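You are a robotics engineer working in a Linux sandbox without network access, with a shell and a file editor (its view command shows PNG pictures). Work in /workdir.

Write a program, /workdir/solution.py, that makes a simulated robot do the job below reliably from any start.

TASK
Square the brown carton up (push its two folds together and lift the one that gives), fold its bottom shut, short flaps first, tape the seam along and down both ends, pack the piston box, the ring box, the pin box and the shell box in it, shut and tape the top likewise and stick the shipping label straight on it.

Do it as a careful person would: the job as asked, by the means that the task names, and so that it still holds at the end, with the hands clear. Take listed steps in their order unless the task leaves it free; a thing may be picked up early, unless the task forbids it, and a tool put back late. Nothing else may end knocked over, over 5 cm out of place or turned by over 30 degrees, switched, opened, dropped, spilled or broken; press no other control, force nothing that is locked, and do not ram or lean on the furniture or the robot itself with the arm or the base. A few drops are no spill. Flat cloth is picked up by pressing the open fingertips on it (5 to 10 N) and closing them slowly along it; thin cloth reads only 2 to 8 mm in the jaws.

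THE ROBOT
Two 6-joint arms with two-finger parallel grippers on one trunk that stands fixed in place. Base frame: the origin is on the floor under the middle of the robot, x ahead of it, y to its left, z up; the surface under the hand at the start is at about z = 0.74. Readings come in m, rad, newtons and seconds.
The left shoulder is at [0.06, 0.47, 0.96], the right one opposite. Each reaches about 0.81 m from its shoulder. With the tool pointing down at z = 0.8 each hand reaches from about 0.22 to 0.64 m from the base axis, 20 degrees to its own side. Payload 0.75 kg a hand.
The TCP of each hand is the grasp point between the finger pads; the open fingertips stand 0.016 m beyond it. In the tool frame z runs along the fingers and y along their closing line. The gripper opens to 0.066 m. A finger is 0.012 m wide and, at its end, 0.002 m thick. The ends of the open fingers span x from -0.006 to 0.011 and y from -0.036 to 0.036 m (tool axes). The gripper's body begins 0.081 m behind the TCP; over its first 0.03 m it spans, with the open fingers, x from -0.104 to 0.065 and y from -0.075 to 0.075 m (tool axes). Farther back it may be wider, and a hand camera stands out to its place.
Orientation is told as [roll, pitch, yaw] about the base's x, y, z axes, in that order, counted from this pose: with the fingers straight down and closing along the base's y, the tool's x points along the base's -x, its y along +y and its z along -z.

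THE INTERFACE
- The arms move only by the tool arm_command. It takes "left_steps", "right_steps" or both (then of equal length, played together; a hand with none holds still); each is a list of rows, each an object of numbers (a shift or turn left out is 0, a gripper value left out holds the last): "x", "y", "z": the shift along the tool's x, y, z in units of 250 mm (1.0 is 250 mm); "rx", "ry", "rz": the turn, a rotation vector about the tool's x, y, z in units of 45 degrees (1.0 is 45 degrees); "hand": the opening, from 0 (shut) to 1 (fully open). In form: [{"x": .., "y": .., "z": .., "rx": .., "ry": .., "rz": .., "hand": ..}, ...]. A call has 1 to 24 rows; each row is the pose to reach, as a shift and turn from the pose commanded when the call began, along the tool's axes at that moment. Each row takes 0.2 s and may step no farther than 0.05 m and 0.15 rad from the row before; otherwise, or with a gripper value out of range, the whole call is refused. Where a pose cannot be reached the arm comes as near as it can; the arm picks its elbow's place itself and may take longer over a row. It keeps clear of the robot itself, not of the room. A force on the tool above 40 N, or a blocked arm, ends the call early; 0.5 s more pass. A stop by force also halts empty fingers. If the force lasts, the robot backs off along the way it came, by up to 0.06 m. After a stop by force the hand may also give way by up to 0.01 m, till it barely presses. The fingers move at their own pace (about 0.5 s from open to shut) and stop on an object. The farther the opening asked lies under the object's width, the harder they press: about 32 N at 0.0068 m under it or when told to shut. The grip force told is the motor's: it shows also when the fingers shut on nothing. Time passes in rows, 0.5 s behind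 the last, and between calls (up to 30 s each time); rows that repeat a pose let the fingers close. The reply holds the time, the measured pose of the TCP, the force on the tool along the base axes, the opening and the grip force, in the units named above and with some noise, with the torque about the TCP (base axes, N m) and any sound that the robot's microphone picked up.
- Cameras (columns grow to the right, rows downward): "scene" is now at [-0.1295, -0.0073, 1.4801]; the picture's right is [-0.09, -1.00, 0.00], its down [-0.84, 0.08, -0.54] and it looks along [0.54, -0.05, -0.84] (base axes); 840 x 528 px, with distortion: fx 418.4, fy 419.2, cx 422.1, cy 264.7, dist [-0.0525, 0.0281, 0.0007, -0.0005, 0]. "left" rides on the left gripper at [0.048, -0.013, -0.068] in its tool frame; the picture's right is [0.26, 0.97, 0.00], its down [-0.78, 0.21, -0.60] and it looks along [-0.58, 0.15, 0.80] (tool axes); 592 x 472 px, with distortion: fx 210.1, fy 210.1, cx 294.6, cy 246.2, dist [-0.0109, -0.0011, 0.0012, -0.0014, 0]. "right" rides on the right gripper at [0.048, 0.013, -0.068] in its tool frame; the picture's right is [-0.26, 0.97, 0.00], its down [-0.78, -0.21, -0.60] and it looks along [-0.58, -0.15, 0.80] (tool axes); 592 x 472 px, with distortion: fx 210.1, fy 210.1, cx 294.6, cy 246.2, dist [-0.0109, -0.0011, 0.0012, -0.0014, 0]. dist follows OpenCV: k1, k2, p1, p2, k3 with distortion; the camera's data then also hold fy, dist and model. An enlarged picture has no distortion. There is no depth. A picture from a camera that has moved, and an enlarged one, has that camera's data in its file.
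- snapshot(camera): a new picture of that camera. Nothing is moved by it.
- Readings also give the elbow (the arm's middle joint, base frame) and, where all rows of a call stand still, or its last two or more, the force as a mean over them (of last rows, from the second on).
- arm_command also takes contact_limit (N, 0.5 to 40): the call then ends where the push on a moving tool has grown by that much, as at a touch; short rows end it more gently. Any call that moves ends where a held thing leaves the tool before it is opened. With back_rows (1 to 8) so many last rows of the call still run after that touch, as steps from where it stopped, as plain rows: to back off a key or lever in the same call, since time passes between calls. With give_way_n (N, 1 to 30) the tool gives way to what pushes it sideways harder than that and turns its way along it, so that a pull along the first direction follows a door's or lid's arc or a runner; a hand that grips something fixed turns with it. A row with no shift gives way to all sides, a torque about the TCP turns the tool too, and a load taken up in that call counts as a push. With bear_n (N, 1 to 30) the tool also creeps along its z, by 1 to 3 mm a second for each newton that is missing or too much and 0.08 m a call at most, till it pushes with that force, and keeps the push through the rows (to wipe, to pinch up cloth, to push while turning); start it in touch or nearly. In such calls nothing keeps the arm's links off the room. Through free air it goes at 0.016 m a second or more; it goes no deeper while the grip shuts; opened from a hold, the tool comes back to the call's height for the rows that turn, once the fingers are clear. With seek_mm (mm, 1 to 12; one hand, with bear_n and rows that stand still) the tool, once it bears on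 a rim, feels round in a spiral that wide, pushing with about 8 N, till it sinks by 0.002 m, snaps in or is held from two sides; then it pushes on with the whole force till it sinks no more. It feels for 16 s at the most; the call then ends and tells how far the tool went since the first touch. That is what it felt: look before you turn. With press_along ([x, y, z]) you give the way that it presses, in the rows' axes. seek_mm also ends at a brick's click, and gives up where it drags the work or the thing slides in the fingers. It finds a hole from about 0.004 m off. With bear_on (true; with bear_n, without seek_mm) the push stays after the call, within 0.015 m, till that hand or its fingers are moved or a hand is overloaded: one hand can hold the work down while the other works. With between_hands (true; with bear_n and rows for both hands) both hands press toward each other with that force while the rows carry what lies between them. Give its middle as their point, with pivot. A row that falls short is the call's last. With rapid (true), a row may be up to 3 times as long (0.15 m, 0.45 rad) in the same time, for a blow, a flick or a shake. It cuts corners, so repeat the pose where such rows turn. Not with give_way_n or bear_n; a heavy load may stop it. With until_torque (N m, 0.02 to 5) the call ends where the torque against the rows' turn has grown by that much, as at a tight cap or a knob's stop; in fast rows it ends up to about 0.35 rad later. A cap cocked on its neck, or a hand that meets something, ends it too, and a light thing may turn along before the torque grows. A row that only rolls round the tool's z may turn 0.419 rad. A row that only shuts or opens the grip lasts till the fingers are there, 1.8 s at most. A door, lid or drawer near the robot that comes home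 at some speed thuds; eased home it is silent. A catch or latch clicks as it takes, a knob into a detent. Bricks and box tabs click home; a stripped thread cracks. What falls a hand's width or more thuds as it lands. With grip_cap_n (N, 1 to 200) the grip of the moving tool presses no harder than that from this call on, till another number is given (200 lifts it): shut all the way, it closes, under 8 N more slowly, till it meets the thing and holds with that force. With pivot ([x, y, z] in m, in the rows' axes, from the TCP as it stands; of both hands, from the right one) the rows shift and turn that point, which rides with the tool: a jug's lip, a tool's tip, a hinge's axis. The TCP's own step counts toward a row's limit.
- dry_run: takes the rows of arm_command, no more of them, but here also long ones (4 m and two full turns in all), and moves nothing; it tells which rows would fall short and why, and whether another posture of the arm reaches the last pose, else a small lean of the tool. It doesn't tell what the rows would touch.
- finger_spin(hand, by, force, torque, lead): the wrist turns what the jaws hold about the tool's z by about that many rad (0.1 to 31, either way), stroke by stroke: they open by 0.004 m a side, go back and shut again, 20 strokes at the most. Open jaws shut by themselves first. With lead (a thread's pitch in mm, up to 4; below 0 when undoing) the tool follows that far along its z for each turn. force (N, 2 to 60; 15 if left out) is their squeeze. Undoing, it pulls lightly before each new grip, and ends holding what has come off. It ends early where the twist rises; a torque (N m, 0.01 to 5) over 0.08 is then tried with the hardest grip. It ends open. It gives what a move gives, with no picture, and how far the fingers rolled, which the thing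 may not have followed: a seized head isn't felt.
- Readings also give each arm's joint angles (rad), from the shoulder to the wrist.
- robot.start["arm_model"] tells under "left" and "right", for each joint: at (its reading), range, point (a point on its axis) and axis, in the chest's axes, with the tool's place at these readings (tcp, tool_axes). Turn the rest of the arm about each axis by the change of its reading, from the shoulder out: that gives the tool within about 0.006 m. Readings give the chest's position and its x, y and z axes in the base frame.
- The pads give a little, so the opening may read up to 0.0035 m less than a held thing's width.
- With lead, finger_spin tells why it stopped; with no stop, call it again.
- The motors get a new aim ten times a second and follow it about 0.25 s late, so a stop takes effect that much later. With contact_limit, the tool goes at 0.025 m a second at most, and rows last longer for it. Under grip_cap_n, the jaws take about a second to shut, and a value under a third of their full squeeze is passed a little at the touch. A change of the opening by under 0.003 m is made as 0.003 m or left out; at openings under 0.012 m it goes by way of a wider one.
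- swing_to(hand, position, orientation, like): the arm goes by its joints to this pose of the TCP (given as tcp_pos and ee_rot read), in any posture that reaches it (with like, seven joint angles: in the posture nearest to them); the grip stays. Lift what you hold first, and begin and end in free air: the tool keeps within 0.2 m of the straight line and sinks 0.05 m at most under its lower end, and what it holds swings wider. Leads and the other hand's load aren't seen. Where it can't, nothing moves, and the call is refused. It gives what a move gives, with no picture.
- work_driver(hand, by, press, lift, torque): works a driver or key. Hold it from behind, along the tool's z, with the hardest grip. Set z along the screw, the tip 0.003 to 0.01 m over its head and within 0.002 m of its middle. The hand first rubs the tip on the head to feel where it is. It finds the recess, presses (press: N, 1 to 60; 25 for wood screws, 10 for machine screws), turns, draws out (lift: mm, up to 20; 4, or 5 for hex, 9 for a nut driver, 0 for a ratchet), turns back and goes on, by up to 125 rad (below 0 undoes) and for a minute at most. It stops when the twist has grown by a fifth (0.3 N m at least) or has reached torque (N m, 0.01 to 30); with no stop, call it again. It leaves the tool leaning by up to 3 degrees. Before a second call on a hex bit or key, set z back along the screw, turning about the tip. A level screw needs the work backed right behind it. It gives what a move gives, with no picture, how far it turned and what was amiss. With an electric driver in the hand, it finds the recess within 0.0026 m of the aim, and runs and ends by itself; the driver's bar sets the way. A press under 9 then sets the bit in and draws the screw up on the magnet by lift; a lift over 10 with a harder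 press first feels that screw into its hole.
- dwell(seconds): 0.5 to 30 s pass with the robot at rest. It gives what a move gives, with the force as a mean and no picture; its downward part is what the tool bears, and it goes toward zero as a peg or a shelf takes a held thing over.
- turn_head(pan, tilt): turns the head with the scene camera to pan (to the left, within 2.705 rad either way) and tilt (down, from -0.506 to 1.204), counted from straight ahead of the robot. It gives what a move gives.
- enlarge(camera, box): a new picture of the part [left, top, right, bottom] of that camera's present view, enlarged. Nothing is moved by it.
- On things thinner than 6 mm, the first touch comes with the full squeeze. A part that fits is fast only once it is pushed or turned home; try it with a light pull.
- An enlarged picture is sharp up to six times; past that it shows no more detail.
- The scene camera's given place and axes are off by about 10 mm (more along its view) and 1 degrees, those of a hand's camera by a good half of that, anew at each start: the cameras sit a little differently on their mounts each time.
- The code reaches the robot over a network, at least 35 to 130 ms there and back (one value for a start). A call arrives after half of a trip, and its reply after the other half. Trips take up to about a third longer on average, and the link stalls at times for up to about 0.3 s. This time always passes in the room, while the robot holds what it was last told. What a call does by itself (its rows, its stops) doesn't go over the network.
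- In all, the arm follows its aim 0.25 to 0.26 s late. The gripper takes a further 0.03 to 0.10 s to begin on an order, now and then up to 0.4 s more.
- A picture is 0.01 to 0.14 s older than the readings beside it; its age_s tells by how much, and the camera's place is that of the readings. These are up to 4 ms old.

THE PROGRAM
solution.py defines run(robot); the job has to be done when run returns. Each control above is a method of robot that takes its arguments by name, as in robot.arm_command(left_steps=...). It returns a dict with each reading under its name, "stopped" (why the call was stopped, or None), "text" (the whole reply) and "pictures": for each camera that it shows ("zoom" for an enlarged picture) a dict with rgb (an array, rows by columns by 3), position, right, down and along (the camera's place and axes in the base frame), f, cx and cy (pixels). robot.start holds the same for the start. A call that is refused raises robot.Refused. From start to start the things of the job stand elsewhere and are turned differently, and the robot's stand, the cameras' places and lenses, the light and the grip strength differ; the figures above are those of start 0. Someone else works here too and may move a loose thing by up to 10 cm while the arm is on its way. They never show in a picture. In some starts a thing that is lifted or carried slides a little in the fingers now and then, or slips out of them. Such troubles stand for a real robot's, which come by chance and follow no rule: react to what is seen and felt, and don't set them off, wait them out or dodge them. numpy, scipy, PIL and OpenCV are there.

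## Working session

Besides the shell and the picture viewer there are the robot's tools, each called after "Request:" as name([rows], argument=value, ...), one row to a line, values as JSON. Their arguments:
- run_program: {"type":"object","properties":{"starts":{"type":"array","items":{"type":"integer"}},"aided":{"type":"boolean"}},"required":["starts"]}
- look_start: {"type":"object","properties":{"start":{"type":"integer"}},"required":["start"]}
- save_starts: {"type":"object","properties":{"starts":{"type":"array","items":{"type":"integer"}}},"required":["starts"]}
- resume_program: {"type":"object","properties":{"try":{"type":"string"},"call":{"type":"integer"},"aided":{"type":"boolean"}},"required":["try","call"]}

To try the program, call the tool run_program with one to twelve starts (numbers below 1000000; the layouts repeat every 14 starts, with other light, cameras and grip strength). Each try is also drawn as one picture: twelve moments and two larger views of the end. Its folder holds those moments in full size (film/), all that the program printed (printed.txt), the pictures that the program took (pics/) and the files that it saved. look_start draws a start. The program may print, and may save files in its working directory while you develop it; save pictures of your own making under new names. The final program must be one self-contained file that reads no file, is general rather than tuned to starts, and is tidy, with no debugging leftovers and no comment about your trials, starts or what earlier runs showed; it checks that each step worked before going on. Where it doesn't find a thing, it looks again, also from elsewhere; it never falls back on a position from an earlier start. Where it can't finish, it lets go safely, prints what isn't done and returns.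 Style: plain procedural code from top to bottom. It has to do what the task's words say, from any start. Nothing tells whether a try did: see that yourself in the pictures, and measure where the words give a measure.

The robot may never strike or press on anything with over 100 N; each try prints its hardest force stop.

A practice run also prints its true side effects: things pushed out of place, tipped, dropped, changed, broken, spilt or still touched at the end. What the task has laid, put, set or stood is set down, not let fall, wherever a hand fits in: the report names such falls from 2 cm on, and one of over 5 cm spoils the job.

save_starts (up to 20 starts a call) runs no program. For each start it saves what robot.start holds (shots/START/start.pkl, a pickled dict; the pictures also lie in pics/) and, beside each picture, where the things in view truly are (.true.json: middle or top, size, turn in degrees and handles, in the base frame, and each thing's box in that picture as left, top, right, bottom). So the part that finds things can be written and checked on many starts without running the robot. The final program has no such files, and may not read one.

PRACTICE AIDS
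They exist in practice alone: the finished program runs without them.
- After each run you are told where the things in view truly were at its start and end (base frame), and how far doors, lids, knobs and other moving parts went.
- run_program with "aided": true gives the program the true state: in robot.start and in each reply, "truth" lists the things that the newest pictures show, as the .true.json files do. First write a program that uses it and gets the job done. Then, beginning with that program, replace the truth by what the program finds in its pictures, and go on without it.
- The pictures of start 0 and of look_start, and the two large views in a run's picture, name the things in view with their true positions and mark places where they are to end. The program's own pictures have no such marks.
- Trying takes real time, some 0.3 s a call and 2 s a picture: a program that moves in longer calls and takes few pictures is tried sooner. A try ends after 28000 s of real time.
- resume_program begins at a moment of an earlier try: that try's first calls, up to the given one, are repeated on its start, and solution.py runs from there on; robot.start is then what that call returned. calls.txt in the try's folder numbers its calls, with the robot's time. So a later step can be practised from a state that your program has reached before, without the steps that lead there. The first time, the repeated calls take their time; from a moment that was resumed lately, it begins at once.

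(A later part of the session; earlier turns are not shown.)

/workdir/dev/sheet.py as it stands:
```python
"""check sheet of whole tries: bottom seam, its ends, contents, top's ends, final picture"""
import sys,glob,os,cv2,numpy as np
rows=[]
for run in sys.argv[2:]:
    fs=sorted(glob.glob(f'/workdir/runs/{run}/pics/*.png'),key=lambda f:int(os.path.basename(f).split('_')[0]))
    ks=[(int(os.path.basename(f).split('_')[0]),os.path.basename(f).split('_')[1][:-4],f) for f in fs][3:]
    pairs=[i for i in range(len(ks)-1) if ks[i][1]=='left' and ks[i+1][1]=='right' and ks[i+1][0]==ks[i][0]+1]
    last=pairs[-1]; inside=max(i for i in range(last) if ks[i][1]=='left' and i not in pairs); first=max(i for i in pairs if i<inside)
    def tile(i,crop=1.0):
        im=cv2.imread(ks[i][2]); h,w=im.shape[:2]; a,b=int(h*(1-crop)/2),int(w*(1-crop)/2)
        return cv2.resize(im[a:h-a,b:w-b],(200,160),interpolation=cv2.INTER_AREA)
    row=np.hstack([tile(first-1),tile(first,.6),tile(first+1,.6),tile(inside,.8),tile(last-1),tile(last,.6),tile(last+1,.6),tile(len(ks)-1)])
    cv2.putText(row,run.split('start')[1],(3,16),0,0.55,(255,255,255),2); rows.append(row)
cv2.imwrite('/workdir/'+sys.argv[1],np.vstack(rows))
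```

Request:
run_program(starts=[4000,4001,4002,4003,4004,4005,4006,4007,4008,4009,4011,4012])

```text
start 4000: the program ran to its end; ended at 1026 s after 596 calls; force stops 0; side effects: none; picture: runs/090_start4000/film.png
truly, at the start (base frame, m): brown carton middle [0.404, 0.024, 0.742], turned -71.0 degrees; piston box middle [0.428, 0.199, 0.766], turned -157.0 degrees; brown carton inside top [0.362, 0.01, 0.818], turned -71.0 degrees; ring box middle [0.588, 0.195, 0.75], turned -155.0 degrees; pin box middle [0.47, 0.354, 0.752], turned 131.0 degrees; shell box middle [0.579, 0.111, 0.754], turned 94.0 degrees; shipping label middle [0.639, -0.248, 0.815], turned -109.0 degrees; brown carton back bottom flap middle [0.369, -0.146, 0.751], turned to 0.0 degrees (shut 90.0, open 0.0); brown carton front bottom flap middle [0.32, -0.005, 0.742], turned to 0.0 degrees (shut 90.0, open 0.0); brown carton left bottom flap middle [0.314, 0.025, 0.748], turned to 0.0 degrees (shut 90.0, open 0.0); brown carton left top flap middle [0.475, 0.08, 0.748], turned to 0.0 degrees (shut 90.0, open 0.0); brown carton left wall middle [0.395, 0.053, 0.748], turned to 2.0 degrees (shut 90.0, open 0.0); brown carton back wall middle [0.453, -0.117, 0.751], turned to 178.0 degrees (shut 90.0, open 0.0); brown carton front top flap middle [0.488, 0.053, 0.742], turned to 0.0 degrees (shut 90.0, open 0.0); brown carton back top flap middle [0.537, -0.088, 0.751], turned to 0.0 degrees (shut 90.0, open 0.0)
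truly, at the end (base frame, m): brown carton middle [0.455, 0.018, 0.792], turned -93.0 degrees; brown carton inside top [0.378, 0.022, 0.748], turned -93.0 degrees; shipping label middle [0.411, 0.017, 0.845], turned -2.0 degrees
truly, parts that move: brown carton back bottom flap turns from 90 (shut) to 0 (open) degrees: 0 at the start, 0 to 90.5 on the way, 90 at the end; brown carton front bottom flap turns from 90 (shut) to 0 (open) degrees: 0 at the start, 0 to 90.5 on the way, 90.1 at the end; brown carton left bottom flap turns from 90 (shut) to 0 (open) degrees: 0 at the start, 0 to 165.1 on the way, 89.7 at the end; brown carton left top flap turns from 90 (shut) to 0 (open) degrees: 0 at the start, 0 to 164.5 on the way, 94.5 at the end; brown carton left wall turns from 90 (shut) to 0 (open) degrees: 2 at the start, 2 to 135 on the way, 87.5 at the end; brown carton back wall turns from 90 (shut) to 0 (open) degrees: 178 at the start, 45 to 178 on the way, 92.5 at the end; brown carton front top flap turns from 90 (shut) to 0 (open) degrees: 0 at the start, -115.8 to 90.4 on the way, 90.4 at the end; brown carton back top flap turns from 90 (shut) to 0 (open) degrees: 0 at the start, -125.5 to 90.5 on the way, 90 at the end
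The carton is packed, taped and labelled.

start 4001: the program ran to its end; ended at 984 s after 576 calls; force stops 0; side effects: none; picture: runs/090_start4001/film.png
truly, at the start (base frame, m): brown carton middle [0.443, 0.142, 0.742], turned -83.0 degrees; piston box middle [0.636, 0.3, 0.766], turned 138.0 degrees; brown carton inside top [0.399, 0.137, 0.818], turned -83.0 degrees; ring box middle [0.442, 0.37, 0.75], turned -173.0 degrees; pin box middle [0.528, 0.357, 0.752], turned -30.0 degrees; shell box middle [0.387, 0.474, 0.754], turned -123.0 degrees; shipping label middle [0.686, -0.21, 0.815], turned -91.0 degrees; brown carton back bottom flap middle [0.374, -0.018, 0.751], turned to 0.0 degrees (shut 90.0, open 0.0); brown carton front bottom flap middle [0.355, 0.131, 0.742], turned to 0.0 degrees (shut 90.0, open 0.0); brown carton left bottom flap middle [0.355, 0.161, 0.748], turned to 0.0 degrees (shut 90.0, open 0.0); brown carton back wall middle [0.462, -0.007, 0.751], turned to 178.0 degrees (shut 90.0, open 0.0); brown carton left wall middle [0.44, 0.172, 0.748], turned to 2.0 degrees (shut 90.0, open 0.0); brown carton back top flap middle [0.55, 0.004, 0.751], turned to 0.0 degrees (shut 90.0, open 0.0); brown carton front top flap middle [0.531, 0.153, 0.742], turned to 0.0 degrees (shut 90.0, open 0.0); brown carton left top flap middle [0.524, 0.182, 0.748], turned to 0.0 degrees (shut 90.0, open 0.0); red tape gun middle [0.479, -0.336, 0.769], turned 10.0 degrees
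truly, at the end (base frame, m): brown carton middle [0.458, 0.018, 0.792], turned -93.0 degrees; brown carton inside top [0.381, 0.022, 0.748], turned -93.0 degrees; shipping label middle [0.414, 0.017, 0.846], turned -2.0 degrees
truly, parts that move: brown carton back bottom flap turns from 90 (shut) to 0 (open) degrees: 0 at the start, 0 to 90.4 on the way, 90 at the end; brown carton front bottom flap turns from 90 (shut) to 0 (open) degrees: 0 at the start, 0 to 90.5 on the way, 90.1 at the end; brown carton left bottom flap turns from 90 (shut) to 0 (open) degrees: 0 at the start, 0 to 164.1 on the way, 89.7 at the end; brown carton back wall turns from 90 (shut) to 0 (open) degrees: 178 at the start, 45 to 178 on the way, 92.6 at the end; brown carton left wall turns from 90 (shut) to 0 (open) degrees: 2 at the start, 2 to 135 on the way, 87.4 at the end; brown carton back top flap turns from 90 (shut) to 0 (open) degrees: 0 at the start, -126.8 to 90.4 on the way, 90 at the end; brown carton front top flap turns from 90 (shut) to 0 (open) degrees: 0 at the start, -108.7 to 90.4 on the way, 90.4 at the end; brown carton left top flap turns from 90 (shut) to 0 (open) degrees: 0 at the start, 0 to 165.5 on the way, 94.9 at the end
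shift box: the ring box is no longer where it was
The carton is packed, taped and labelled.

start 4002: the program ran to its end; ended at 1094 s after 632 calls; force stops 0; side effects: none; picture: runs/090_start4002/film.png
truly, at the start (base frame, m): brown carton middle [0.461, 0.123, 0.742], turned -72.0 degrees; piston box middle [0.646, 0.112, 0.766], turned -57.0 degrees; brown carton inside top [0.419, 0.109, 0.818], turned -72.0 degrees; ring box middle [0.496, 0.386, 0.75], turned -52.0 degrees; pin box middle [0.382, 0.285, 0.752], turned -120.0 degrees; shell box middle [0.294, 0.326, 0.754], turned -17.0 degrees; shipping label middle [0.672, -0.2, 0.815], turned -76.0 degrees; brown carton left bottom flap middle [0.371, 0.126, 0.748], turned to 0.0 degrees (shut 90.0, open 0.0); brown carton left wall middle [0.452, 0.152, 0.748], turned to 2.0 degrees (shut 90.0, open 0.0); brown carton front bottom flap middle [0.377, 0.096, 0.742], turned to 0.0 degrees (shut 90.0, open 0.0); brown carton back bottom flap middle [0.422, -0.047, 0.751], turned to 0.0 degrees (shut 90.0, open 0.0); brown carton left top flap middle [0.533, 0.178, 0.748], turned to 0.0 degrees (shut 90.0, open 0.0); brown carton front top flap middle [0.546, 0.15, 0.742], turned to 0.0 degrees (shut 90.0, open 0.0); brown carton back wall middle [0.507, -0.02, 0.751], turned to 178.0 degrees (shut 90.0, open 0.0); brown carton back top flap middle [0.592, 0.007, 0.751], turned to 0.0 degrees (shut 90.0, open 0.0); red tape gun middle [0.429, -0.336, 0.769], turned 10.0 degrees
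truly, at the end (base frame, m): brown carton middle [0.452, 0.019, 0.792], turned -91.0 degrees; brown carton inside top [0.376, 0.021, 0.748], turned -91.0 degrees; shipping label middle [0.341, 0.017, 0.845], turned -1.0 degrees
truly, parts that move: brown carton left bottom flap turns from 90 (shut) to 0 (open) degrees: 0 at the start, 0 to 164.4 on the way, 89.7 at the end; brown carton left wall turns from 90 (shut) to 0 (open) degrees: 2 at the start, 2 to 135 on the way, 88.6 at the end; brown carton front bottom flap turns from 90 (shut) to 0 (open) degrees: 0 at the start, 0 to 90.7 on the way, 90.1 at the end; brown carton back bottom flap turns from 90 (shut) to 0 (open) degrees: 0 at the start, 0 to 90.6 on the way, 90 at the end; brown carton left top flap turns from 90 (shut) to 0 (open) degrees: 0 at the start, -0.1 to 164.1 on the way, 94.2 at the end; brown carton front top flap turns from 90 (shut) to 0 (open) degrees: 0 at the start, -112.8 to 90.5 on the way, 90.4 at the end; brown carton back wall turns from 90 (shut) to 0 (open) degrees: 178 at the start, 45 to 178 on the way, 91.4 at the end; brown carton back top flap turns from 90 (shut) to 0 (open) degrees: 0 at the start, -122.9 to 90.7 on the way, 90.3 at the end
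The carton is packed, taped and labelled.

start 4003: the program ran to its end; ended at 1083 s after 620 calls; force stops 0; side effects: none; picture: runs/090_start4003/film.png
truly, at the start (base frame, m): brown carton middle [0.415, 0.085, 0.742], turned -90.0 degrees; piston box middle [0.524, 0.394, 0.766], turned -169.0 degrees; brown carton inside top [0.37, 0.085, 0.818], turned -90.0 degrees; ring box middle [0.353, 0.263, 0.75], turned -166.0 degrees; pin box middle [0.599, 0.16, 0.752], turned 53.0 degrees; shell box middle [0.348, 0.37, 0.754], turned -74.0 degrees; shipping label middle [0.615, -0.26, 0.815], turned -90.0 degrees; brown carton back bottom flap middle [0.326, -0.065, 0.751], turned to 0.0 degrees (shut 90.0, open 0.0); brown carton back wall middle [0.415, -0.065, 0.751], turned to 178.0 degrees (shut 90.0, open 0.0); brown carton front bottom flap middle [0.326, 0.085, 0.742], turned to 0.0 degrees (shut 90.0, open 0.0); brown carton back top flap middle [0.504, -0.065, 0.751], turned to 0.0 degrees (shut 90.0, open 0.0); brown carton left bottom flap middle [0.33, 0.115, 0.748], turned to 0.0 degrees (shut 90.0, open 0.0); brown carton left wall middle [0.415, 0.115, 0.748], turned to 2.0 degrees (shut 90.0, open 0.0); brown carton front top flap middle [0.504, 0.085, 0.742], turned to 0.0 degrees (shut 90.0, open 0.0); brown carton left top flap middle [0.5, 0.115, 0.748], turned to 0.0 degrees (shut 90.0, open 0.0); red tape gun middle [0.429, -0.386, 0.769], turned 10.0 degrees
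truly, at the end (base frame, m): brown carton middle [0.454, 0.016, 0.792], turned -93.0 degrees; brown carton inside top [0.377, 0.02, 0.748], turned -93.0 degrees; shipping label middle [0.41, 0.018, 0.845], turned -1.0 degrees
truly, parts that move: brown carton back bottom flap turns from 90 (shut) to 0 (open) degrees: 0 at the start, 0 to 90.5 on the way, 90 at the end; brown carton back wall turns from 90 (shut) to 0 (open) degrees: 178 at the start, 45 to 178 on the way, 92.6 at the end; brown carton front bottom flap turns from 90 (shut) to 0 (open) degrees: 0 at the start, 0 to 90.5 on the way, 90.1 at the end; brown carton back top flap turns from 90 (shut) to 0 (open) degrees: 0 at the start, -127.3 to 90.5 on the way, 90.1 at the end; brown carton left bottom flap turns from 90 (shut) to 0 (open) degrees: 0 at the start, 0 to 164.1 on the way, 89.7 at the end; brown carton left wall turns from 90 (shut) to 0 (open) degrees: 2 at the start, 2 to 135 on the way, 87.4 at the end; brown carton front top flap turns from 90 (shut) to 0 (open) degrees: 0 at the start, -115.4 to 90.4 on the way, 90.4 at the end; brown carton left top flap turns from 90 (shut) to 0 (open) degrees: 0 at the start, 0 to 164.8 on the way, 94.4 at the end
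The carton is packed, taped and labelled.

start 4004: the program ran to its end; ended at 1069 s after 617 calls; force stops 0; side effects: none; picture: runs/090_start4004/film.png
truly, at the start (base frame, m): piston box middle [0.46, 0.203, 0.766], turned -112.0 degrees; brown carton inside top [0.4, -0.007, 0.818], turned -109.0 degrees; ring box middle [0.56, 0.198, 0.75], turned 121.0 degrees; pin box middle [0.315, 0.214, 0.752], turned 135.0 degrees; shell box middle [0.469, 0.296, 0.754], turned 52.0 degrees; shipping label middle [0.722, -0.371, 0.815], turned -67.0 degrees; brown carton back bottom flap middle [0.309, -0.134, 0.751], turned to 0.0 degrees (shut 90.0, open 0.0); brown carton back wall middle [0.393, -0.163, 0.751], turned to 178.0 degrees (shut 90.0, open 0.0); brown carton front bottom flap middle [0.358, 0.008, 0.742], turned to 0.0 degrees (shut 90.0, open 0.0); brown carton left bottom flap middle [0.371, 0.035, 0.748], turned to 0.0 degrees (shut 90.0, open 0.0); brown carton left wall middle [0.452, 0.007, 0.748], turned to 2.0 degrees (shut 90.0, open 0.0); brown carton back top flap middle [0.477, -0.192, 0.751], turned to 0.0 degrees (shut 90.0, open 0.0); brown carton front top flap middle [0.526, -0.051, 0.742], turned to 0.0 degrees (shut 90.0, open 0.0); brown carton left top flap middle [0.532, -0.021, 0.748], turned to 0.0 degrees (shut 90.0, open 0.0)
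truly, at the end (base frame, m): brown carton middle [0.451, 0.017, 0.792], turned -93.0 degrees; brown carton inside top [0.375, 0.02, 0.748], turned -93.0 degrees; shipping label middle [0.338, 0.017, 0.845], turned -3.0 degrees
truly, parts that move: brown carton back bottom flap turns from 90 (shut) to 0 (open) degrees: 0 at the start, 0 to 90.5 on the way, 90 at the end; brown carton back wall turns from 90 (shut) to 0 (open) degrees: 178 at the start, 45 to 178 on the way, 92.6 at the end; brown carton front bottom flap turns from 90 (shut) to 0 (open) degrees: 0 at the start, 0 to 90.6 on the way, 90.1 at the end; brown carton left bottom flap turns from 90 (shut) to 0 (open) degrees: 0 at the start, 0 to 162.9 on the way, 89.7 at the end; brown carton left wall turns from 90 (shut) to 0 (open) degrees: 2 at the start, 2 to 135 on the way, 87.4 at the end; brown carton back top flap turns from 90 (shut) to 0 (open) degrees: 0 at the start, -125.8 to 90.4 on the way, 90.2 at the end; brown carton front top flap turns from 90 (shut) to 0 (open) degrees: 0 at the start, -112.6 to 90.5 on the way, 90.3 at the end; brown carton left top flap turns from 90 (shut) to 0 (open) degrees: 0 at the start, 0 to 163.3 on the way, 94.8 at the end
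The carton is packed, taped and labelled.

start 4005: the program ran to its end; ended at 1238 s after 714 calls; force stops 0; side effects: none; picture: runs/090_start4005/film.png
truly, at the start (base frame, m): brown carton middle [0.426, -0.011, 0.742], turned -74.0 degrees; piston box middle [0.615, -0.059, 0.766], turned -16.0 degrees; brown carton inside top [0.383, -0.023, 0.818], turned -74.0 degrees; ring box middle [0.446, 0.21, 0.75], turned -98.0 degrees; pin box middle [0.313, 0.311, 0.752], turned -36.0 degrees; shell box middle [0.534, 0.199, 0.754], turned 159.0 degrees; shipping label middle [0.625, -0.335, 0.815], turned -85.0 degrees; brown carton back bottom flap middle [0.381, -0.179, 0.751], turned to 0.0 degrees (shut 90.0, open 0.0); brown carton front bottom flap middle [0.341, -0.035, 0.742], turned to 0.0 degrees (shut 90.0, open 0.0); brown carton left bottom flap middle [0.336, -0.005, 0.748], turned to 0.0 degrees (shut 90.0, open 0.0); brown carton back wall middle [0.467, -0.155, 0.751], turned to 178.0 degrees (shut 90.0, open 0.0); brown carton left wall middle [0.418, 0.018, 0.748], turned to 2.0 degrees (shut 90.0, open 0.0); brown carton back top flap middle [0.552, -0.131, 0.751], turned to 0.0 degrees (shut 90.0, open 0.0); brown carton front top flap middle [0.512, 0.013, 0.742], turned to 0.0 degrees (shut 90.0, open 0.0); brown carton left top flap middle [0.5, 0.041, 0.748], turned to 0.0 degrees (shut 90.0, open 0.0); red tape gun middle [0.429, -0.436, 0.769], turned 10.0 degrees
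truly, at the end (base frame, m): brown carton middle [0.457, 0.015, 0.792], turned -93.0 degrees; brown carton inside top [0.38, 0.019, 0.748], turned -93.0 degrees; shipping label middle [0.345, 0.017, 0.845], turned -2.0 degrees
truly, parts that move: brown carton back bottom flap turns from 90 (shut) to 0 (open) degrees: 0 at the start, 0 to 90.5 on the way, 90 at the end; brown carton front bottom flap turns from 90 (shut) to 0 (open) degrees: 0 at the start, 0 to 90.5 on the way, 90.1 at the end; brown carton left bottom flap turns from 90 (shut) to 0 (open) degrees: 0 at the start, 0 to 165.6 on the way, 89.7 at the end; brown carton back wall turns from 90 (shut) to 0 (open) degrees: 178 at the start, 45 to 178 on the way, 92.4 at the end; brown carton left wall turns from 90 (shut) to 0 (open) degrees: 2 at the start, 2 to 135 on the way, 87.6 at the end; brown carton back top flap turns from 90 (shut) to 0 (open) degrees: 0 at the start, -123.7 to 90.5 on the way, 90.2 at the end; brown carton front top flap turns from 90 (shut) to 0 (open) degrees: 0 at the start, -113.7 to 90.5 on the way, 90.3 at the end; brown carton left top flap turns from 90 (shut) to 0 (open) degrees: 0 at the start, 0 to 163.8 on the way, 94 at the end
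shut and tape: the tape gun slipped out
The carton is packed, taped and labelled.

start 4006: the program ran to its end; ended at 1284 s after 743 calls; force stops 0; side effects: none; picture: runs/090_start4006/film.png
truly, at the start (base frame, m): brown carton middle [0.452, -0.059, 0.742], turned -87.0 degrees; piston box middle [0.586, 0.145, 0.766], turned -40.0 degrees; brown carton inside top [0.407, -0.062, 0.818], turned -87.0 degrees; ring box middle [0.474, 0.329, 0.75], turned 111.0 degrees; pin box middle [0.656, 0.251, 0.752], turned -97.0 degrees; shell box middle [0.321, 0.18, 0.754], turned 159.0 degrees; shipping label middle [0.696, -0.315, 0.815], turned -117.0 degrees; brown carton front bottom flap middle [0.363, -0.064, 0.742], turned to 0.0 degrees (shut 90.0, open 0.0); brown carton left bottom flap middle [0.365, -0.034, 0.748], turned to 0.0 degrees (shut 90.0, open 0.0); brown carton back bottom flap middle [0.372, -0.214, 0.751], turned to 0.0 degrees (shut 90.0, open 0.0); brown carton left wall middle [0.45, -0.029, 0.748], turned to 2.0 degrees (shut 90.0, open 0.0); brown carton back wall middle [0.46, -0.209, 0.751], turned to 178.0 degrees (shut 90.0, open 0.0); brown carton left top flap middle [0.535, -0.024, 0.748], turned to 0.0 degrees (shut 90.0, open 0.0); brown carton front top flap middle [0.54, -0.054, 0.742], turned to 0.0 degrees (shut 90.0, open 0.0); brown carton back top flap middle [0.549, -0.203, 0.751], turned to 0.0 degrees (shut 90.0, open 0.0)
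truly, at the end (base frame, m): brown carton middle [0.457, 0.01, 0.792], turned -94.0 degrees; brown carton inside top [0.38, 0.015, 0.748], turned -94.0 degrees; shipping label middle [0.416, 0.01, 0.845], turned -3.0 degrees
truly, parts that move: brown carton front bottom flap turns from 90 (shut) to 0 (open) degrees: 0 at the start, 0 to 90.6 on the way, 90.1 at the end; brown carton left bottom flap turns from 90 (shut) to 0 (open) degrees: 0 at the start, 0 to 165.9 on the way, 89.7 at the end; brown carton back bottom flap turns from 90 (shut) to 0 (open) degrees: 0 at the start, 0 to 90.5 on the way, 90 at the end; brown carton left wall turns from 90 (shut) to 0 (open) degrees: 2 at the start, 2 to 135 on the way, 87.6 at the end; brown carton back wall turns from 90 (shut) to 0 (open) degrees: 178 at the start, 45 to 178 on the way, 92.4 at the end; brown carton left top flap turns from 90 (shut) to 0 (open) degrees: 0 at the start, 0 to 163.6 on the way, 94.5 at the end; brown carton front top flap turns from 90 (shut) to 0 (open) degrees: 0 at the start, -114.1 to 90.5 on the way, 90.4 at the end; brown carton back top flap turns from 90 (shut) to 0 (open) degrees: 0 at the start, -125.6 to 90.5 on the way, 90.1 at the end
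calibrate: the views of the carton do not agree
shift box: the shell box is no longer where it was
pack box: the arms were stopped: stopped in row 7 (left hand): the held thing left the tool; the commanded pose is now the measured one
pack box: the pin box slipped out
The carton is packed, taped and labelled.

start 4007: the program ran to its end; ended at 1188 s after 692 calls; force stops 0; side effects: none; picture: runs/090_start4007/film.png
truly, at the start (base frame, m): brown carton middle [0.331, -0.148, 0.742], turned -105.0 degrees; piston box middle [0.435, 0.152, 0.766], turned 135.0 degrees; brown carton inside top [0.288, -0.136, 0.818], turned -105.0 degrees; ring box middle [0.569, -0.17, 0.75], turned 78.0 degrees; pin box middle [0.333, 0.093, 0.752], turned 121.0 degrees; shell box middle [0.428, 0.054, 0.754], turned 77.0 degrees; shipping label middle [0.586, -0.512, 0.815], turned -116.0 degrees; brown carton back top flap middle [0.379, -0.316, 0.751], turned to 0.0 degrees (shut 90.0, open 0.0); brown carton back wall middle [0.293, -0.293, 0.751], turned to 178.0 degrees (shut 90.0, open 0.0); brown carton back bottom flap middle [0.207, -0.27, 0.751], turned to 0.0 degrees (shut 90.0, open 0.0); brown carton front top flap middle [0.417, -0.171, 0.742], turned to 0.0 degrees (shut 90.0, open 0.0); brown carton left top flap middle [0.421, -0.141, 0.748], turned to 0.0 degrees (shut 90.0, open 0.0); brown carton left wall middle [0.339, -0.119, 0.748], turned to 2.0 degrees (shut 90.0, open 0.0); brown carton front bottom flap middle [0.246, -0.125, 0.742], turned to 0.0 degrees (shut 90.0, open 0.0); brown carton left bottom flap middle [0.257, -0.097, 0.748], turned to 0.0 degrees (shut 90.0, open 0.0); red tape gun middle [0.329, -0.636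, 0.769], turned 10.0 degrees
truly, at the end (base frame, m): brown carton middle [0.45, 0.011, 0.792], turned -93.0 degrees; brown carton inside top [0.373, 0.015, 0.748], turned -93.0 degrees; shipping label middle [0.405, 0.009, 0.845], turned -2.0 degrees
truly, parts that move: brown carton back top flap turns from 90 (shut) to 0 (open) degrees: 0 at the start, -124.4 to 90.5 on the way, 90.1 at the end; brown carton back wall turns from 90 (shut) to 0 (open) degrees: 178 at the start, 45 to 178 on the way, 92.4 at the end; brown carton back bottom flap turns from 90 (shut) to 0 (open) degrees: 0 at the start, 0 to 90.5 on the way, 90 at the end; brown carton front top flap turns from 90 (shut) to 0 (open) degrees: 0 at the start, -111.4 to 90.5 on the way, 90.4 at the end; brown carton left top flap turns from 90 (shut) to 0 (open) degrees: 0 at the start, 0 to 165.5 on the way, 95 at the end; brown carton left wall turns from 90 (shut) to 0 (open) degrees: 2 at the start, 2 to 135 on the way, 87.6 at the end; brown carton front bottom flap turns from 90 (shut) to 0 (open) degrees: 0 at the start, 0 to 90.5 on the way, 90.1 at the end; brown carton left bottom flap turns from 90 (shut) to 0 (open) degrees: 0 at the start, 0 to 164.7 on the way, 89.7 at the end
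shift box: the shell box is no longer where it was
The carton is packed, taped and labelled.

start 4008: the program ran to its end; ended at 1126 s after 633 calls; force stops 0; side effects: none; picture: runs/090_start4008/film.png
truly, at the start (base frame, m): brown carton middle [0.428, -0.101, 0.742], turned -78.0 degrees; piston box middle [0.585, 0.245, 0.766], turned -147.0 degrees; brown carton inside top [0.384, -0.11, 0.818], turned -78.0 degrees; ring box middle [0.627, 0.119, 0.75], turned -127.0 degrees; pin box middle [0.369, 0.069, 0.752], turned -178.0 degrees; shell box middle [0.465, 0.111, 0.754], turned 144.0 degrees; shipping label middle [0.711, -0.368, 0.815], turned -115.0 degrees; brown carton back bottom flap middle [0.373, -0.266, 0.751], turned to 0.0 degrees (shut 90.0, open 0.0); brown carton front bottom flap middle [0.341, -0.119, 0.742], turned to 0.0 degrees (shut 90.0, open 0.0); brown carton left bottom flap middle [0.339, -0.089, 0.748], turned to 0.0 degrees (shut 90.0, open 0.0); brown carton back wall middle [0.46, -0.247, 0.751], turned to 178.0 degrees (shut 90.0, open 0.0); brown carton left wall middle [0.422, -0.071, 0.748], turned to 2.0 degrees (shut 90.0, open 0.0); brown carton back top flap middle [0.546, -0.228, 0.751], turned to 0.0 degrees (shut 90.0, open 0.0); brown carton front top flap middle [0.515, -0.082, 0.742], turned to 0.0 degrees (shut 90.0, open 0.0); brown carton left top flap middle [0.505, -0.053, 0.748], turned to 0.0 degrees (shut 90.0, open 0.0); red tape gun middle [0.429, -0.536, 0.769], turned 10.0 degrees
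truly, at the end (base frame, m): brown carton middle [0.453, 0.015, 0.792], turned -92.0 degrees; brown carton inside top [0.376, 0.018, 0.748], turned -92.0 degrees; shipping label middle [0.404, 0.013, 0.845], turned -2.0 degrees
truly, parts that move: brown carton back bottom flap turns from 90 (shut) to 0 (open) degrees: 0 at the start, 0 to 90.4 on the way, 90 at the end; brown carton front bottom flap turns from 90 (shut) to 0 (open) degrees: 0 at the start, 0 to 90.6 on the way, 90.1 at the end; brown carton left bottom flap turns from 90 (shut) to 0 (open) degrees: 0 at the start, 0 to 164.2 on the way, 89.7 at the end; brown carton back wall turns from 90 (shut) to 0 (open) degrees: 178 at the start, 45 to 178 on the way, 92.5 at the end; brown carton left wall turns from 90 (shut) to 0 (open) degrees: 2 at the start, 2 to 135 on the way, 87.5 at the end; brown carton back top flap turns from 90 (shut) to 0 (open) degrees: 0 at the start, -124.9 to 90.4 on the way, 90 at the end; brown carton front top flap turns from 90 (shut) to 0 (open) degrees: 0 at the start, -109 to 90.5 on the way, 90.4 at the end; brown carton left top flap turns from 90 (shut) to 0 (open) degrees: 0 at the start, 0 to 164.3 on the way, 94.8 at the end
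shift box: the pin box is no longer where it was
The carton is packed, taped and labelled.

start 4009: the program ran to its end; ended at 1120 s after 668 calls; force stops 0; side effects: none; picture: runs/090_start4009/film.png
truly, at the start (base frame, m): brown carton middle [0.355, -0.126, 0.742], turned -3.0 degrees; piston box middle [0.435, 0.069, 0.766], turned 34.0 degrees; brown carton inside top [0.353, -0.171, 0.818], turned -3.0 degrees; ring box middle [0.483, 0.176, 0.75], turned -130.0 degrees; pin box middle [0.305, 0.125, 0.752], turned 166.0 degrees; shell box middle [0.463, 0.294, 0.754], turned -140.0 degrees; shipping label middle [0.649, -0.426, 0.815], turned -104.0 degrees; brown carton left bottom flap middle [0.321, -0.209, 0.748], turned to 0.0 degrees (shut 90.0, open 0.0); brown carton front bottom flap middle [0.351, -0.215, 0.742], turned to 0.0 degrees (shut 90.0, open 0.0); brown carton back bottom flap middle [0.501, -0.222, 0.751], turned to 0.0 degrees (shut 90.0, open 0.0); brown carton left wall middle [0.325, -0.125, 0.748], turned to 2.0 degrees (shut 90.0, open 0.0); brown carton left top flap middle [0.329, -0.04, 0.748], turned to 0.0 degrees (shut 90.0, open 0.0); brown carton back wall middle [0.505, -0.133, 0.751], turned to 178.0 degrees (shut 90.0, open 0.0); brown carton front top flap middle [0.359, -0.037, 0.742], turned to 0.0 degrees (shut 90.0, open 0.0); red tape gun middle [0.429, -0.536, 0.769], turned 10.0 degrees; brown carton back top flap middle [0.509, -0.044, 0.751], turned to 0.0 degrees (shut 90.0, open 0.0)
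truly, at the end (base frame, m): brown carton middle [0.446, 0.015, 0.792], turned -93.0 degrees; brown carton inside top [0.369, 0.019, 0.748], turned -93.0 degrees; shipping label middle [0.4, 0.013, 0.845], turned -3.0 degrees
truly, parts that move: brown carton left bottom flap turns from 90 (shut) to 0 (open) degrees: 0 at the start, 0 to 163.3 on the way, 89.7 at the end; brown carton front bottom flap turns from 90 (shut) to 0 (open) degrees: 0 at the start, 0 to 90.5 on the way, 90.1 at the end; brown carton back bottom flap turns from 90 (shut) to 0 (open) degrees: 0 at the start, 0 to 90.4 on the way, 90 at the end; brown carton left wall turns from 90 (shut) to 0 (open) degrees: 2 at the start, 2 to 135 on the way, 87.4 at the end; brown carton left top flap turns from 90 (shut) to 0 (open) degrees: 0 at the start, 0 to 164.1 on the way, 94 at the end; brown carton back wall turns from 90 (shut) to 0 (open) degrees: 178 at the start, 45 to 178 on the way, 92.6 at the end; brown carton front top flap turns from 90 (shut) to 0 (open) degrees: 0 at the start, -111.8 to 90.4 on the way, 90.4 at the end; brown carton back top flap turns from 90 (shut) to 0 (open) degrees: 0 at the start, -125.3 to 90.4 on the way, 90 at the end
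shift box: the piston box is no longer where it was
The carton is packed, taped and labelled.

start 4011: the program ran to its end; ended at 1128 s after 632 calls; force stops 0; side effects: none; picture: runs/090_start4011/film.png
truly, at the start (base frame, m): brown carton middle [0.416, 0.003, 0.742], turned -96.0 degrees; piston box middle [0.391, 0.206, 0.766], turned 149.0 degrees; brown carton inside top [0.372, 0.008, 0.818], turned -96.0 degrees; ring box middle [0.613, 0.277, 0.75], turned -69.0 degrees; pin box middle [0.354, 0.316, 0.752], turned 163.0 degrees; shell box middle [0.503, 0.163, 0.754], turned -22.0 degrees; shipping label middle [0.714, -0.285, 0.815], turned -88.0 degrees; brown carton back bottom flap middle [0.311, -0.136, 0.751], turned to 0.0 degrees (shut 90.0, open 0.0); brown carton front bottom flap middle [0.328, 0.013, 0.742], turned to 0.0 degrees (shut 90.0, open 0.0); brown carton left bottom flap middle [0.335, 0.043, 0.748], turned to 0.0 degrees (shut 90.0, open 0.0); brown carton back wall middle [0.399, -0.146, 0.751], turned to 178.0 degrees (shut 90.0, open 0.0); brown carton left wall middle [0.42, 0.033, 0.748], turned to 2.0 degrees (shut 90.0, open 0.0); brown carton back top flap middle [0.488, -0.156, 0.751], turned to 0.0 degrees (shut 90.0, open 0.0); brown carton front top flap middle [0.505, -0.007, 0.742], turned to 0.0 degrees (shut 90.0, open 0.0); brown carton left top flap middle [0.504, 0.023, 0.748], turned to 0.0 degrees (shut 90.0, open 0.0); red tape gun middle [0.429, -0.436, 0.769], turned 10.0 degrees
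truly, at the end (base frame, m): brown carton middle [0.452, 0.018, 0.792], turned -92.0 degrees; brown carton inside top [0.376, 0.021, 0.748], turned -92.0 degrees; shipping label middle [0.342, 0.017, 0.845], turned -2.0 degrees
truly, parts that move: brown carton back bottom flap turns from 90 (shut) to 0 (open) degrees: 0 at the start, 0 to 90.5 on the way, 90 at the end; brown carton front bottom flap turns from 90 (shut) to 0 (open) degrees: 0 at the start, 0 to 90.5 on the way, 90.1 at the end; brown carton left bottom flap turns from 90 (shut) to 0 (open) degrees: 0 at the start, 0 to 164.3 on the way, 89.7 at the end; brown carton back wall turns from 90 (shut) to 0 (open) degrees: 178 at the start, 45 to 178 on the way, 92.6 at the end; brown carton left wall turns from 90 (shut) to 0 (open) degrees: 2 at the start, 2 to 135 on the way, 87.4 at the end; brown carton back top flap turns from 90 (shut) to 0 (open) degrees: 0 at the start, -126.1 to 90.5 on the way, 90.2 at the end; brown carton front top flap turns from 90 (shut) to 0 (open) degrees: 0 at the start, -112.9 to 90.5 on the way, 90.4 at the end; brown carton left top flap turns from 90 (shut) to 0 (open) degrees: 0 at the start, 0 to 166.3 on the way, 96.1 at the end
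pack box: the shell box is no longer where it was
The carton is packed, taped and labelled.

start 4012: the program ran to its end; ended at 1136 s after 667 calls; force stops 0; side effects: none; picture: runs/090_start4012/film.png
truly, at the start (base frame, m): brown carton middle [0.416, -0.106, 0.742], turned -83.0 degrees; piston box middle [0.634, -0.082, 0.766], turned 2.0 degrees; brown carton inside top [0.372, -0.111, 0.818], turned -83.0 degrees; ring box middle [0.333, 0.078, 0.75], turned -26.0 degrees; pin box middle [0.419, 0.105, 0.752], turned -49.0 degrees; shell box middle [0.456, 0.272, 0.754], turned 23.0 degrees; shipping label middle [0.611, -0.372, 0.815], turned -108.0 degrees; brown carton back wall middle [0.435, -0.255, 0.751], turned to 178.0 degrees (shut 90.0, open 0.0); brown carton back bottom flap middle [0.346, -0.266, 0.751], turned to 0.0 degrees (shut 90.0, open 0.0); brown carton back top flap middle [0.523, -0.243, 0.751], turned to 0.0 degrees (shut 90.0, open 0.0); label feeder middle [0.636, -0.379, 0.777], turned -108.0 degrees; brown carton left bottom flap middle [0.328, -0.087, 0.748], turned to 0.0 degrees (shut 90.0, open 0.0); brown carton front bottom flap middle [0.328, -0.117, 0.742], turned to 0.0 degrees (shut 90.0, open 0.0); red tape gun middle [0.429, -0.536, 0.769], turned 10.0 degrees; brown carton left wall middle [0.412, -0.076, 0.748], turned to 2.0 degrees (shut 90.0, open 0.0); brown carton front top flap middle [0.504, -0.095, 0.742], turned to 0.0 degrees (shut 90.0, open 0.0)
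truly, at the end (base frame, m): brown carton middle [0.459, 0.019, 0.792], turned -92.0 degrees; brown carton inside top [0.382, 0.022, 0.748], turned -92.0 degrees; shipping label middle [0.416, 0.016, 0.845], turned -2.0 degrees
truly, parts that move: brown carton back wall turns from 90 (shut) to 0 (open) degrees: 178 at the start, 45 to 178 on the way, 92.5 at the end; brown carton back bottom flap turns from 90 (shut) to 0 (open) degrees: 0 at the start, 0 to 90.4 on the way, 90 at the end; brown carton back top flap turns from 90 (shut) to 0 (open) degrees: 0 at the start, -126 to 90.5 on the way, 90.1 at the end; brown carton left bottom flap turns from 90 (shut) to 0 (open) degrees: 0 at the start, 0 to 163.3 on the way, 89.7 at the end; brown carton front bottom flap turns from 90 (shut) to 0 (open) degrees: 0 at the start, 0 to 90.6 on the way, 90.1 at the end; brown carton left wall turns from 90 (shut) to 0 (open) degrees: 2 at the start, 2 to 135 on the way, 87.5 at the end; brown carton front top flap turns from 90 (shut) to 0 (open) degrees: 0 at the start, -103.4 to 90.5 on the way, 90.4 at the end; brown carton right bottom flap turns from 90 (shut) to 0 (open) degrees: -0 at the start, -0 to 161.6 on the way, 89.8 at the end
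The carton is packed, taped and labelled.
```

```bash
cd /workdir/runs; python3 ../dev/sheet.py m1.png 090_start400[0-5]; python3 ../dev/sheet.py m2.png 090_start400[6-9] 090_start401[12]; ls -la /workdir/m1.png /workdir/m2.png; cd /workdir; cmp solution.py dev/final_090.py && echo same; wc solution.py
```

```text
-rw-r--r-- 1 agent agent 2163483 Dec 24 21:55 /workdir/m1.png
-rw-r--r-- 1 agent agent 2152417 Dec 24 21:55 /workdir/m2.png
same
  2330  13428 100807 solution.py
```

View /workdir/m1.png

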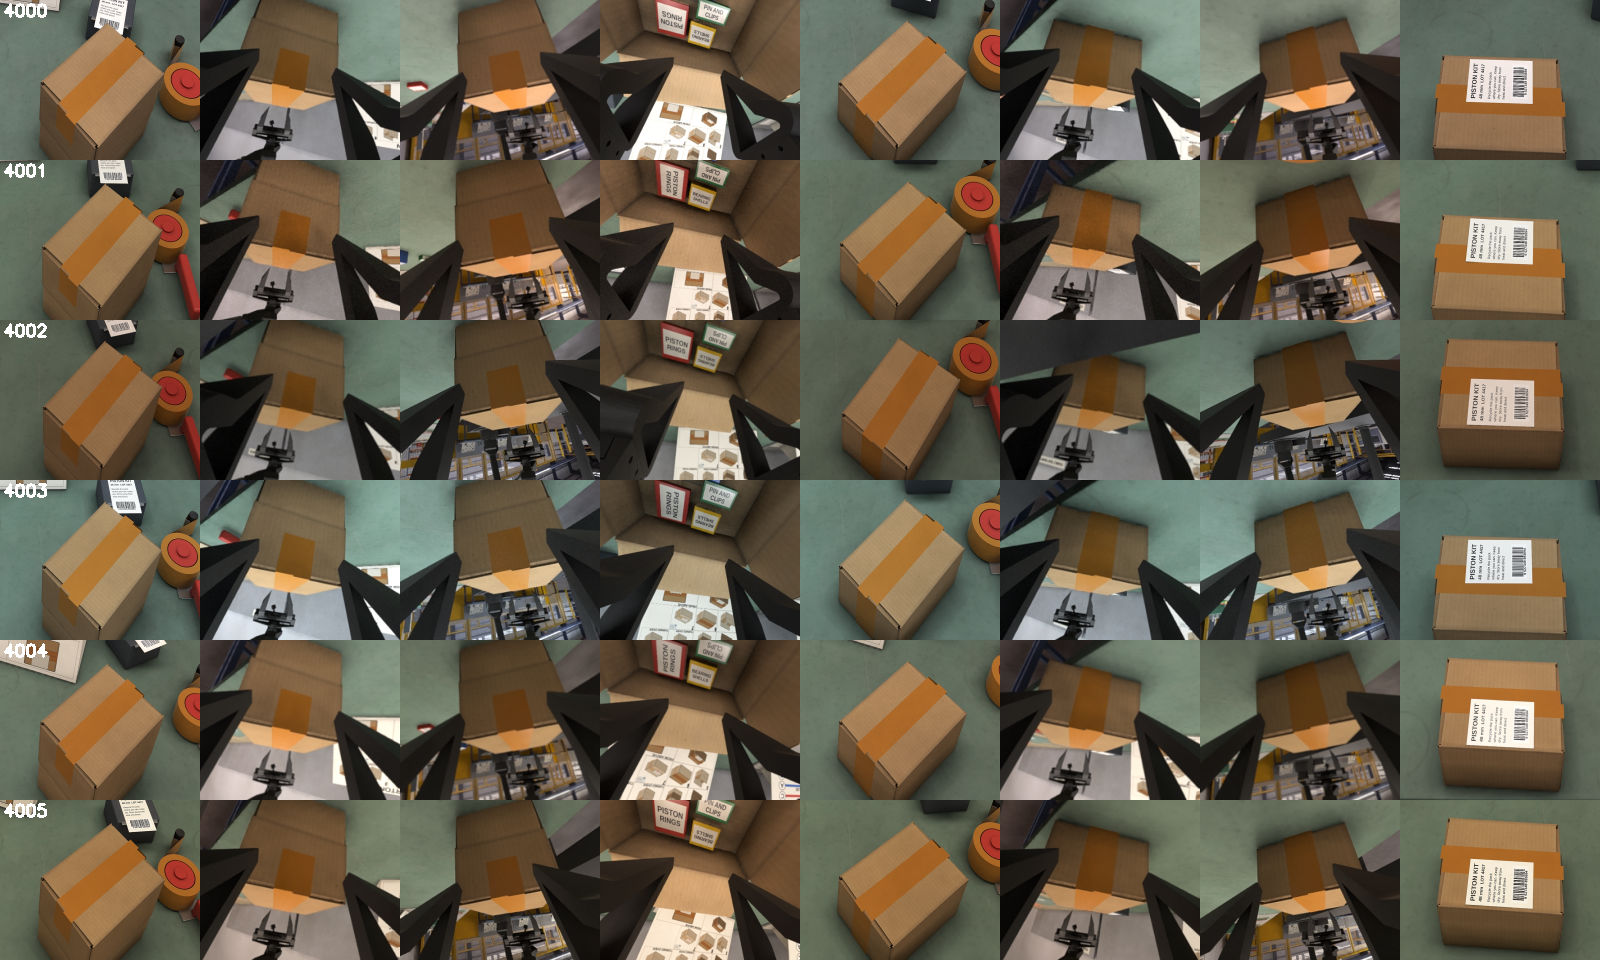

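View /workdir/m2.png

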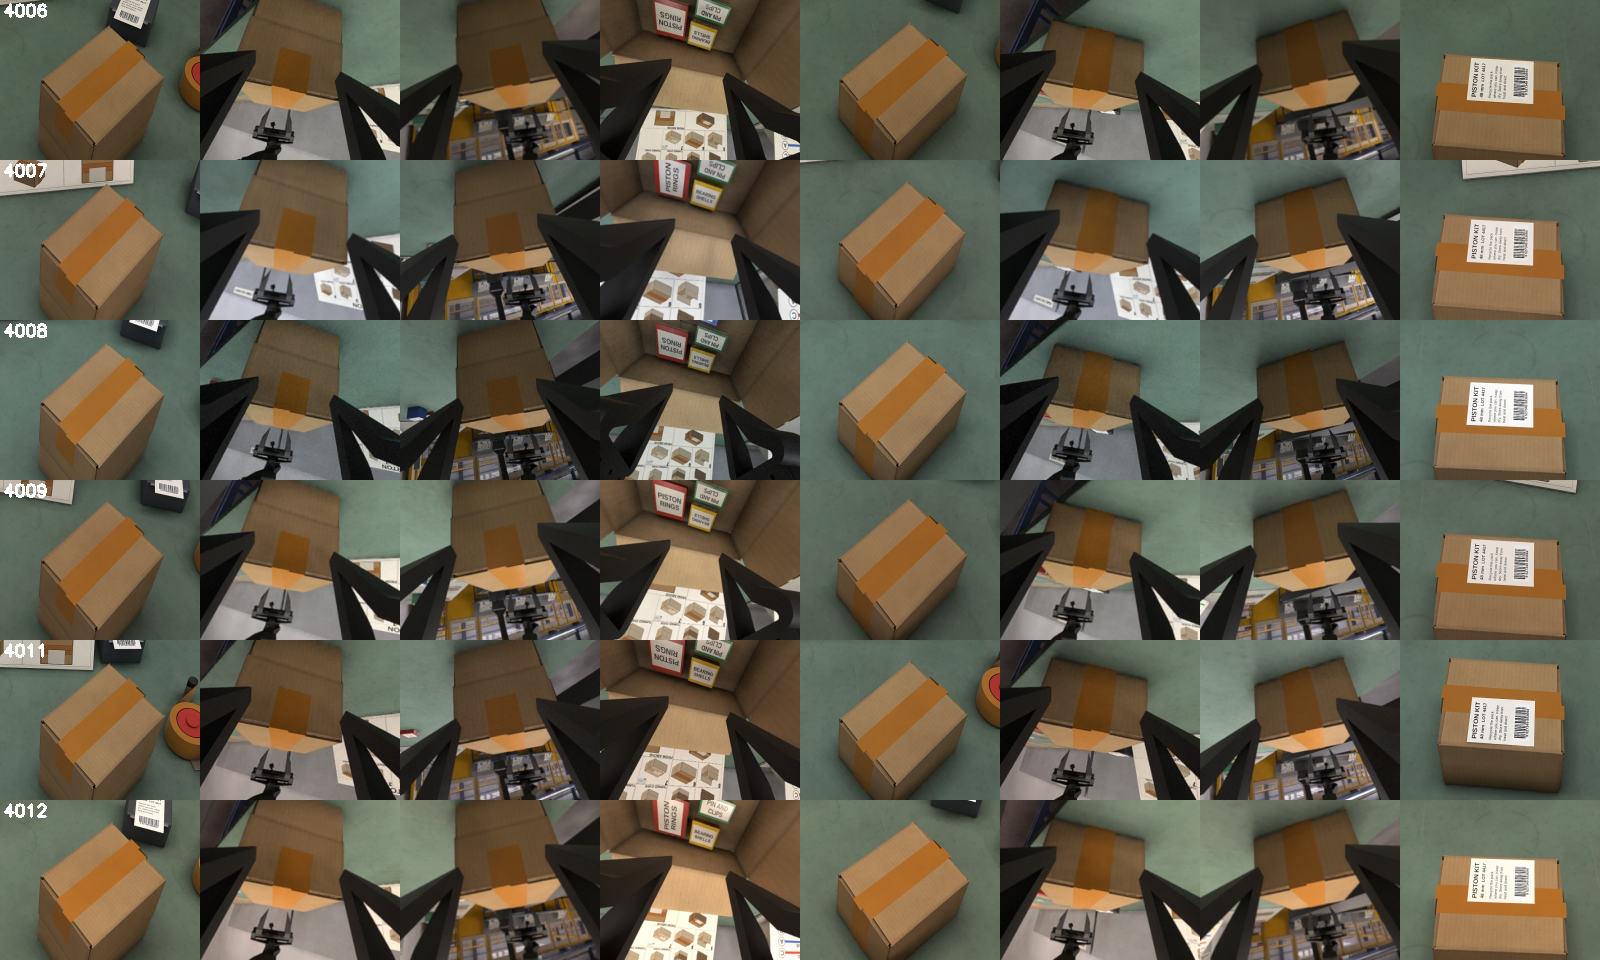

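```bash
cd /workdir/runs; ls 090_start4005; for d in 090_start4005 090_start4006; do echo == $d; cat $d/printed.txt; done; ls 090_start4005/film; ls 090_start4005/pics | tail -5; cat ../dev/sheet.py
```

```text
calls.txt
film
film.png
pics
printed.txt
solution.py
== 090_start4005
shut and tape: the tape gun slipped out
The carton is packed, taped and labelled.
== 090_start4006
calibrate: the views of the carton do not agree
shift box: the shell box is no longer where it was
pack box: the arms were stopped: stopped in row 7 (left hand): the held thing left the tool; the commanded pose is now the measured one
pack box: the pin box slipped out
The carton is packed, taped and labelled.
00_0s.png
01_367s.png
02_603s.png
03_712s.png
04_796s.png
05_903s.png
06_989s.png
07_1050s.png
08_1135s.png
09_1157s.png
10_1195s.png
11_1238s.png
748_zoom.png
749_scene.json
749_scene.png
750_zoom.json
750_zoom.png
"""check sheet of whole tries: bottom seam, its ends, contents, top's ends, final picture"""
import sys,glob,os,cv2,numpy as np
rows=[]
for run in sys.argv[2:]:
    fs=sorted(glob.glob(f'/workdir/runs/{run}/pics/*.png'),key=lambda f:int(os.path.basename(f).split('_')[0]))
    ks=[(int(os.path.basename(f).split('_')[0]),os.path.basename(f).split('_')[1][:-4],f) for f in fs][3:]
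    pairs=[i for i in range(len(ks)-1) if ks[i][1]=='left' and ks[i+1][1]=='right' and ks[i+1][0]==ks[i][0]+1]
    last=pairs[-1]; inside=max(i for i in range(last) if ks[i][1]=='left' and i not in pairs); first=max(i for i in pairs if i<inside)
    def tile(i,crop=1.0):
        im=cv2.imread(ks[i][2]); h,w=im.shape[:2]; a,b=int(h*(1-crop)/2),int(w*(1-crop)/2)
        return cv2.resize(im[a:h-a,b:w-b],(200,160),interpolation=cv2.INTER_AREA)
    row=np.hstack([tile(first-1),tile(first,.6),tile(first+1,.6),tile(inside,.8),tile(last-1),tile(last,.6),tile(last+1,.6),tile(len(ks)-1)])
    cv2.putText(row,run.split('start')[1],(3,16),0,0.55,(255,255,255),2); rows.append(row)
cv2.imwrite('/workdir/'+sys.argv[1],np.vstack(rows))
```

```bash
cd /workdir/runs; for d in 090_start4005 090_start4006; do echo == $d; grep -n -i -E "thud|left the tool|leaves|slip|sound" $d/calls.txt | head -20; head -3 $d/calls.txt | cut -c1-300; done
```

```text
== 090_start4005
1 1.2 s turn_head
2 2.0 s swing_to
3 2.8 s swing_to
== 090_start4006
1 1.1 s turn_head
2 2.0 s swing_to
3 2.8 s swing_to
```

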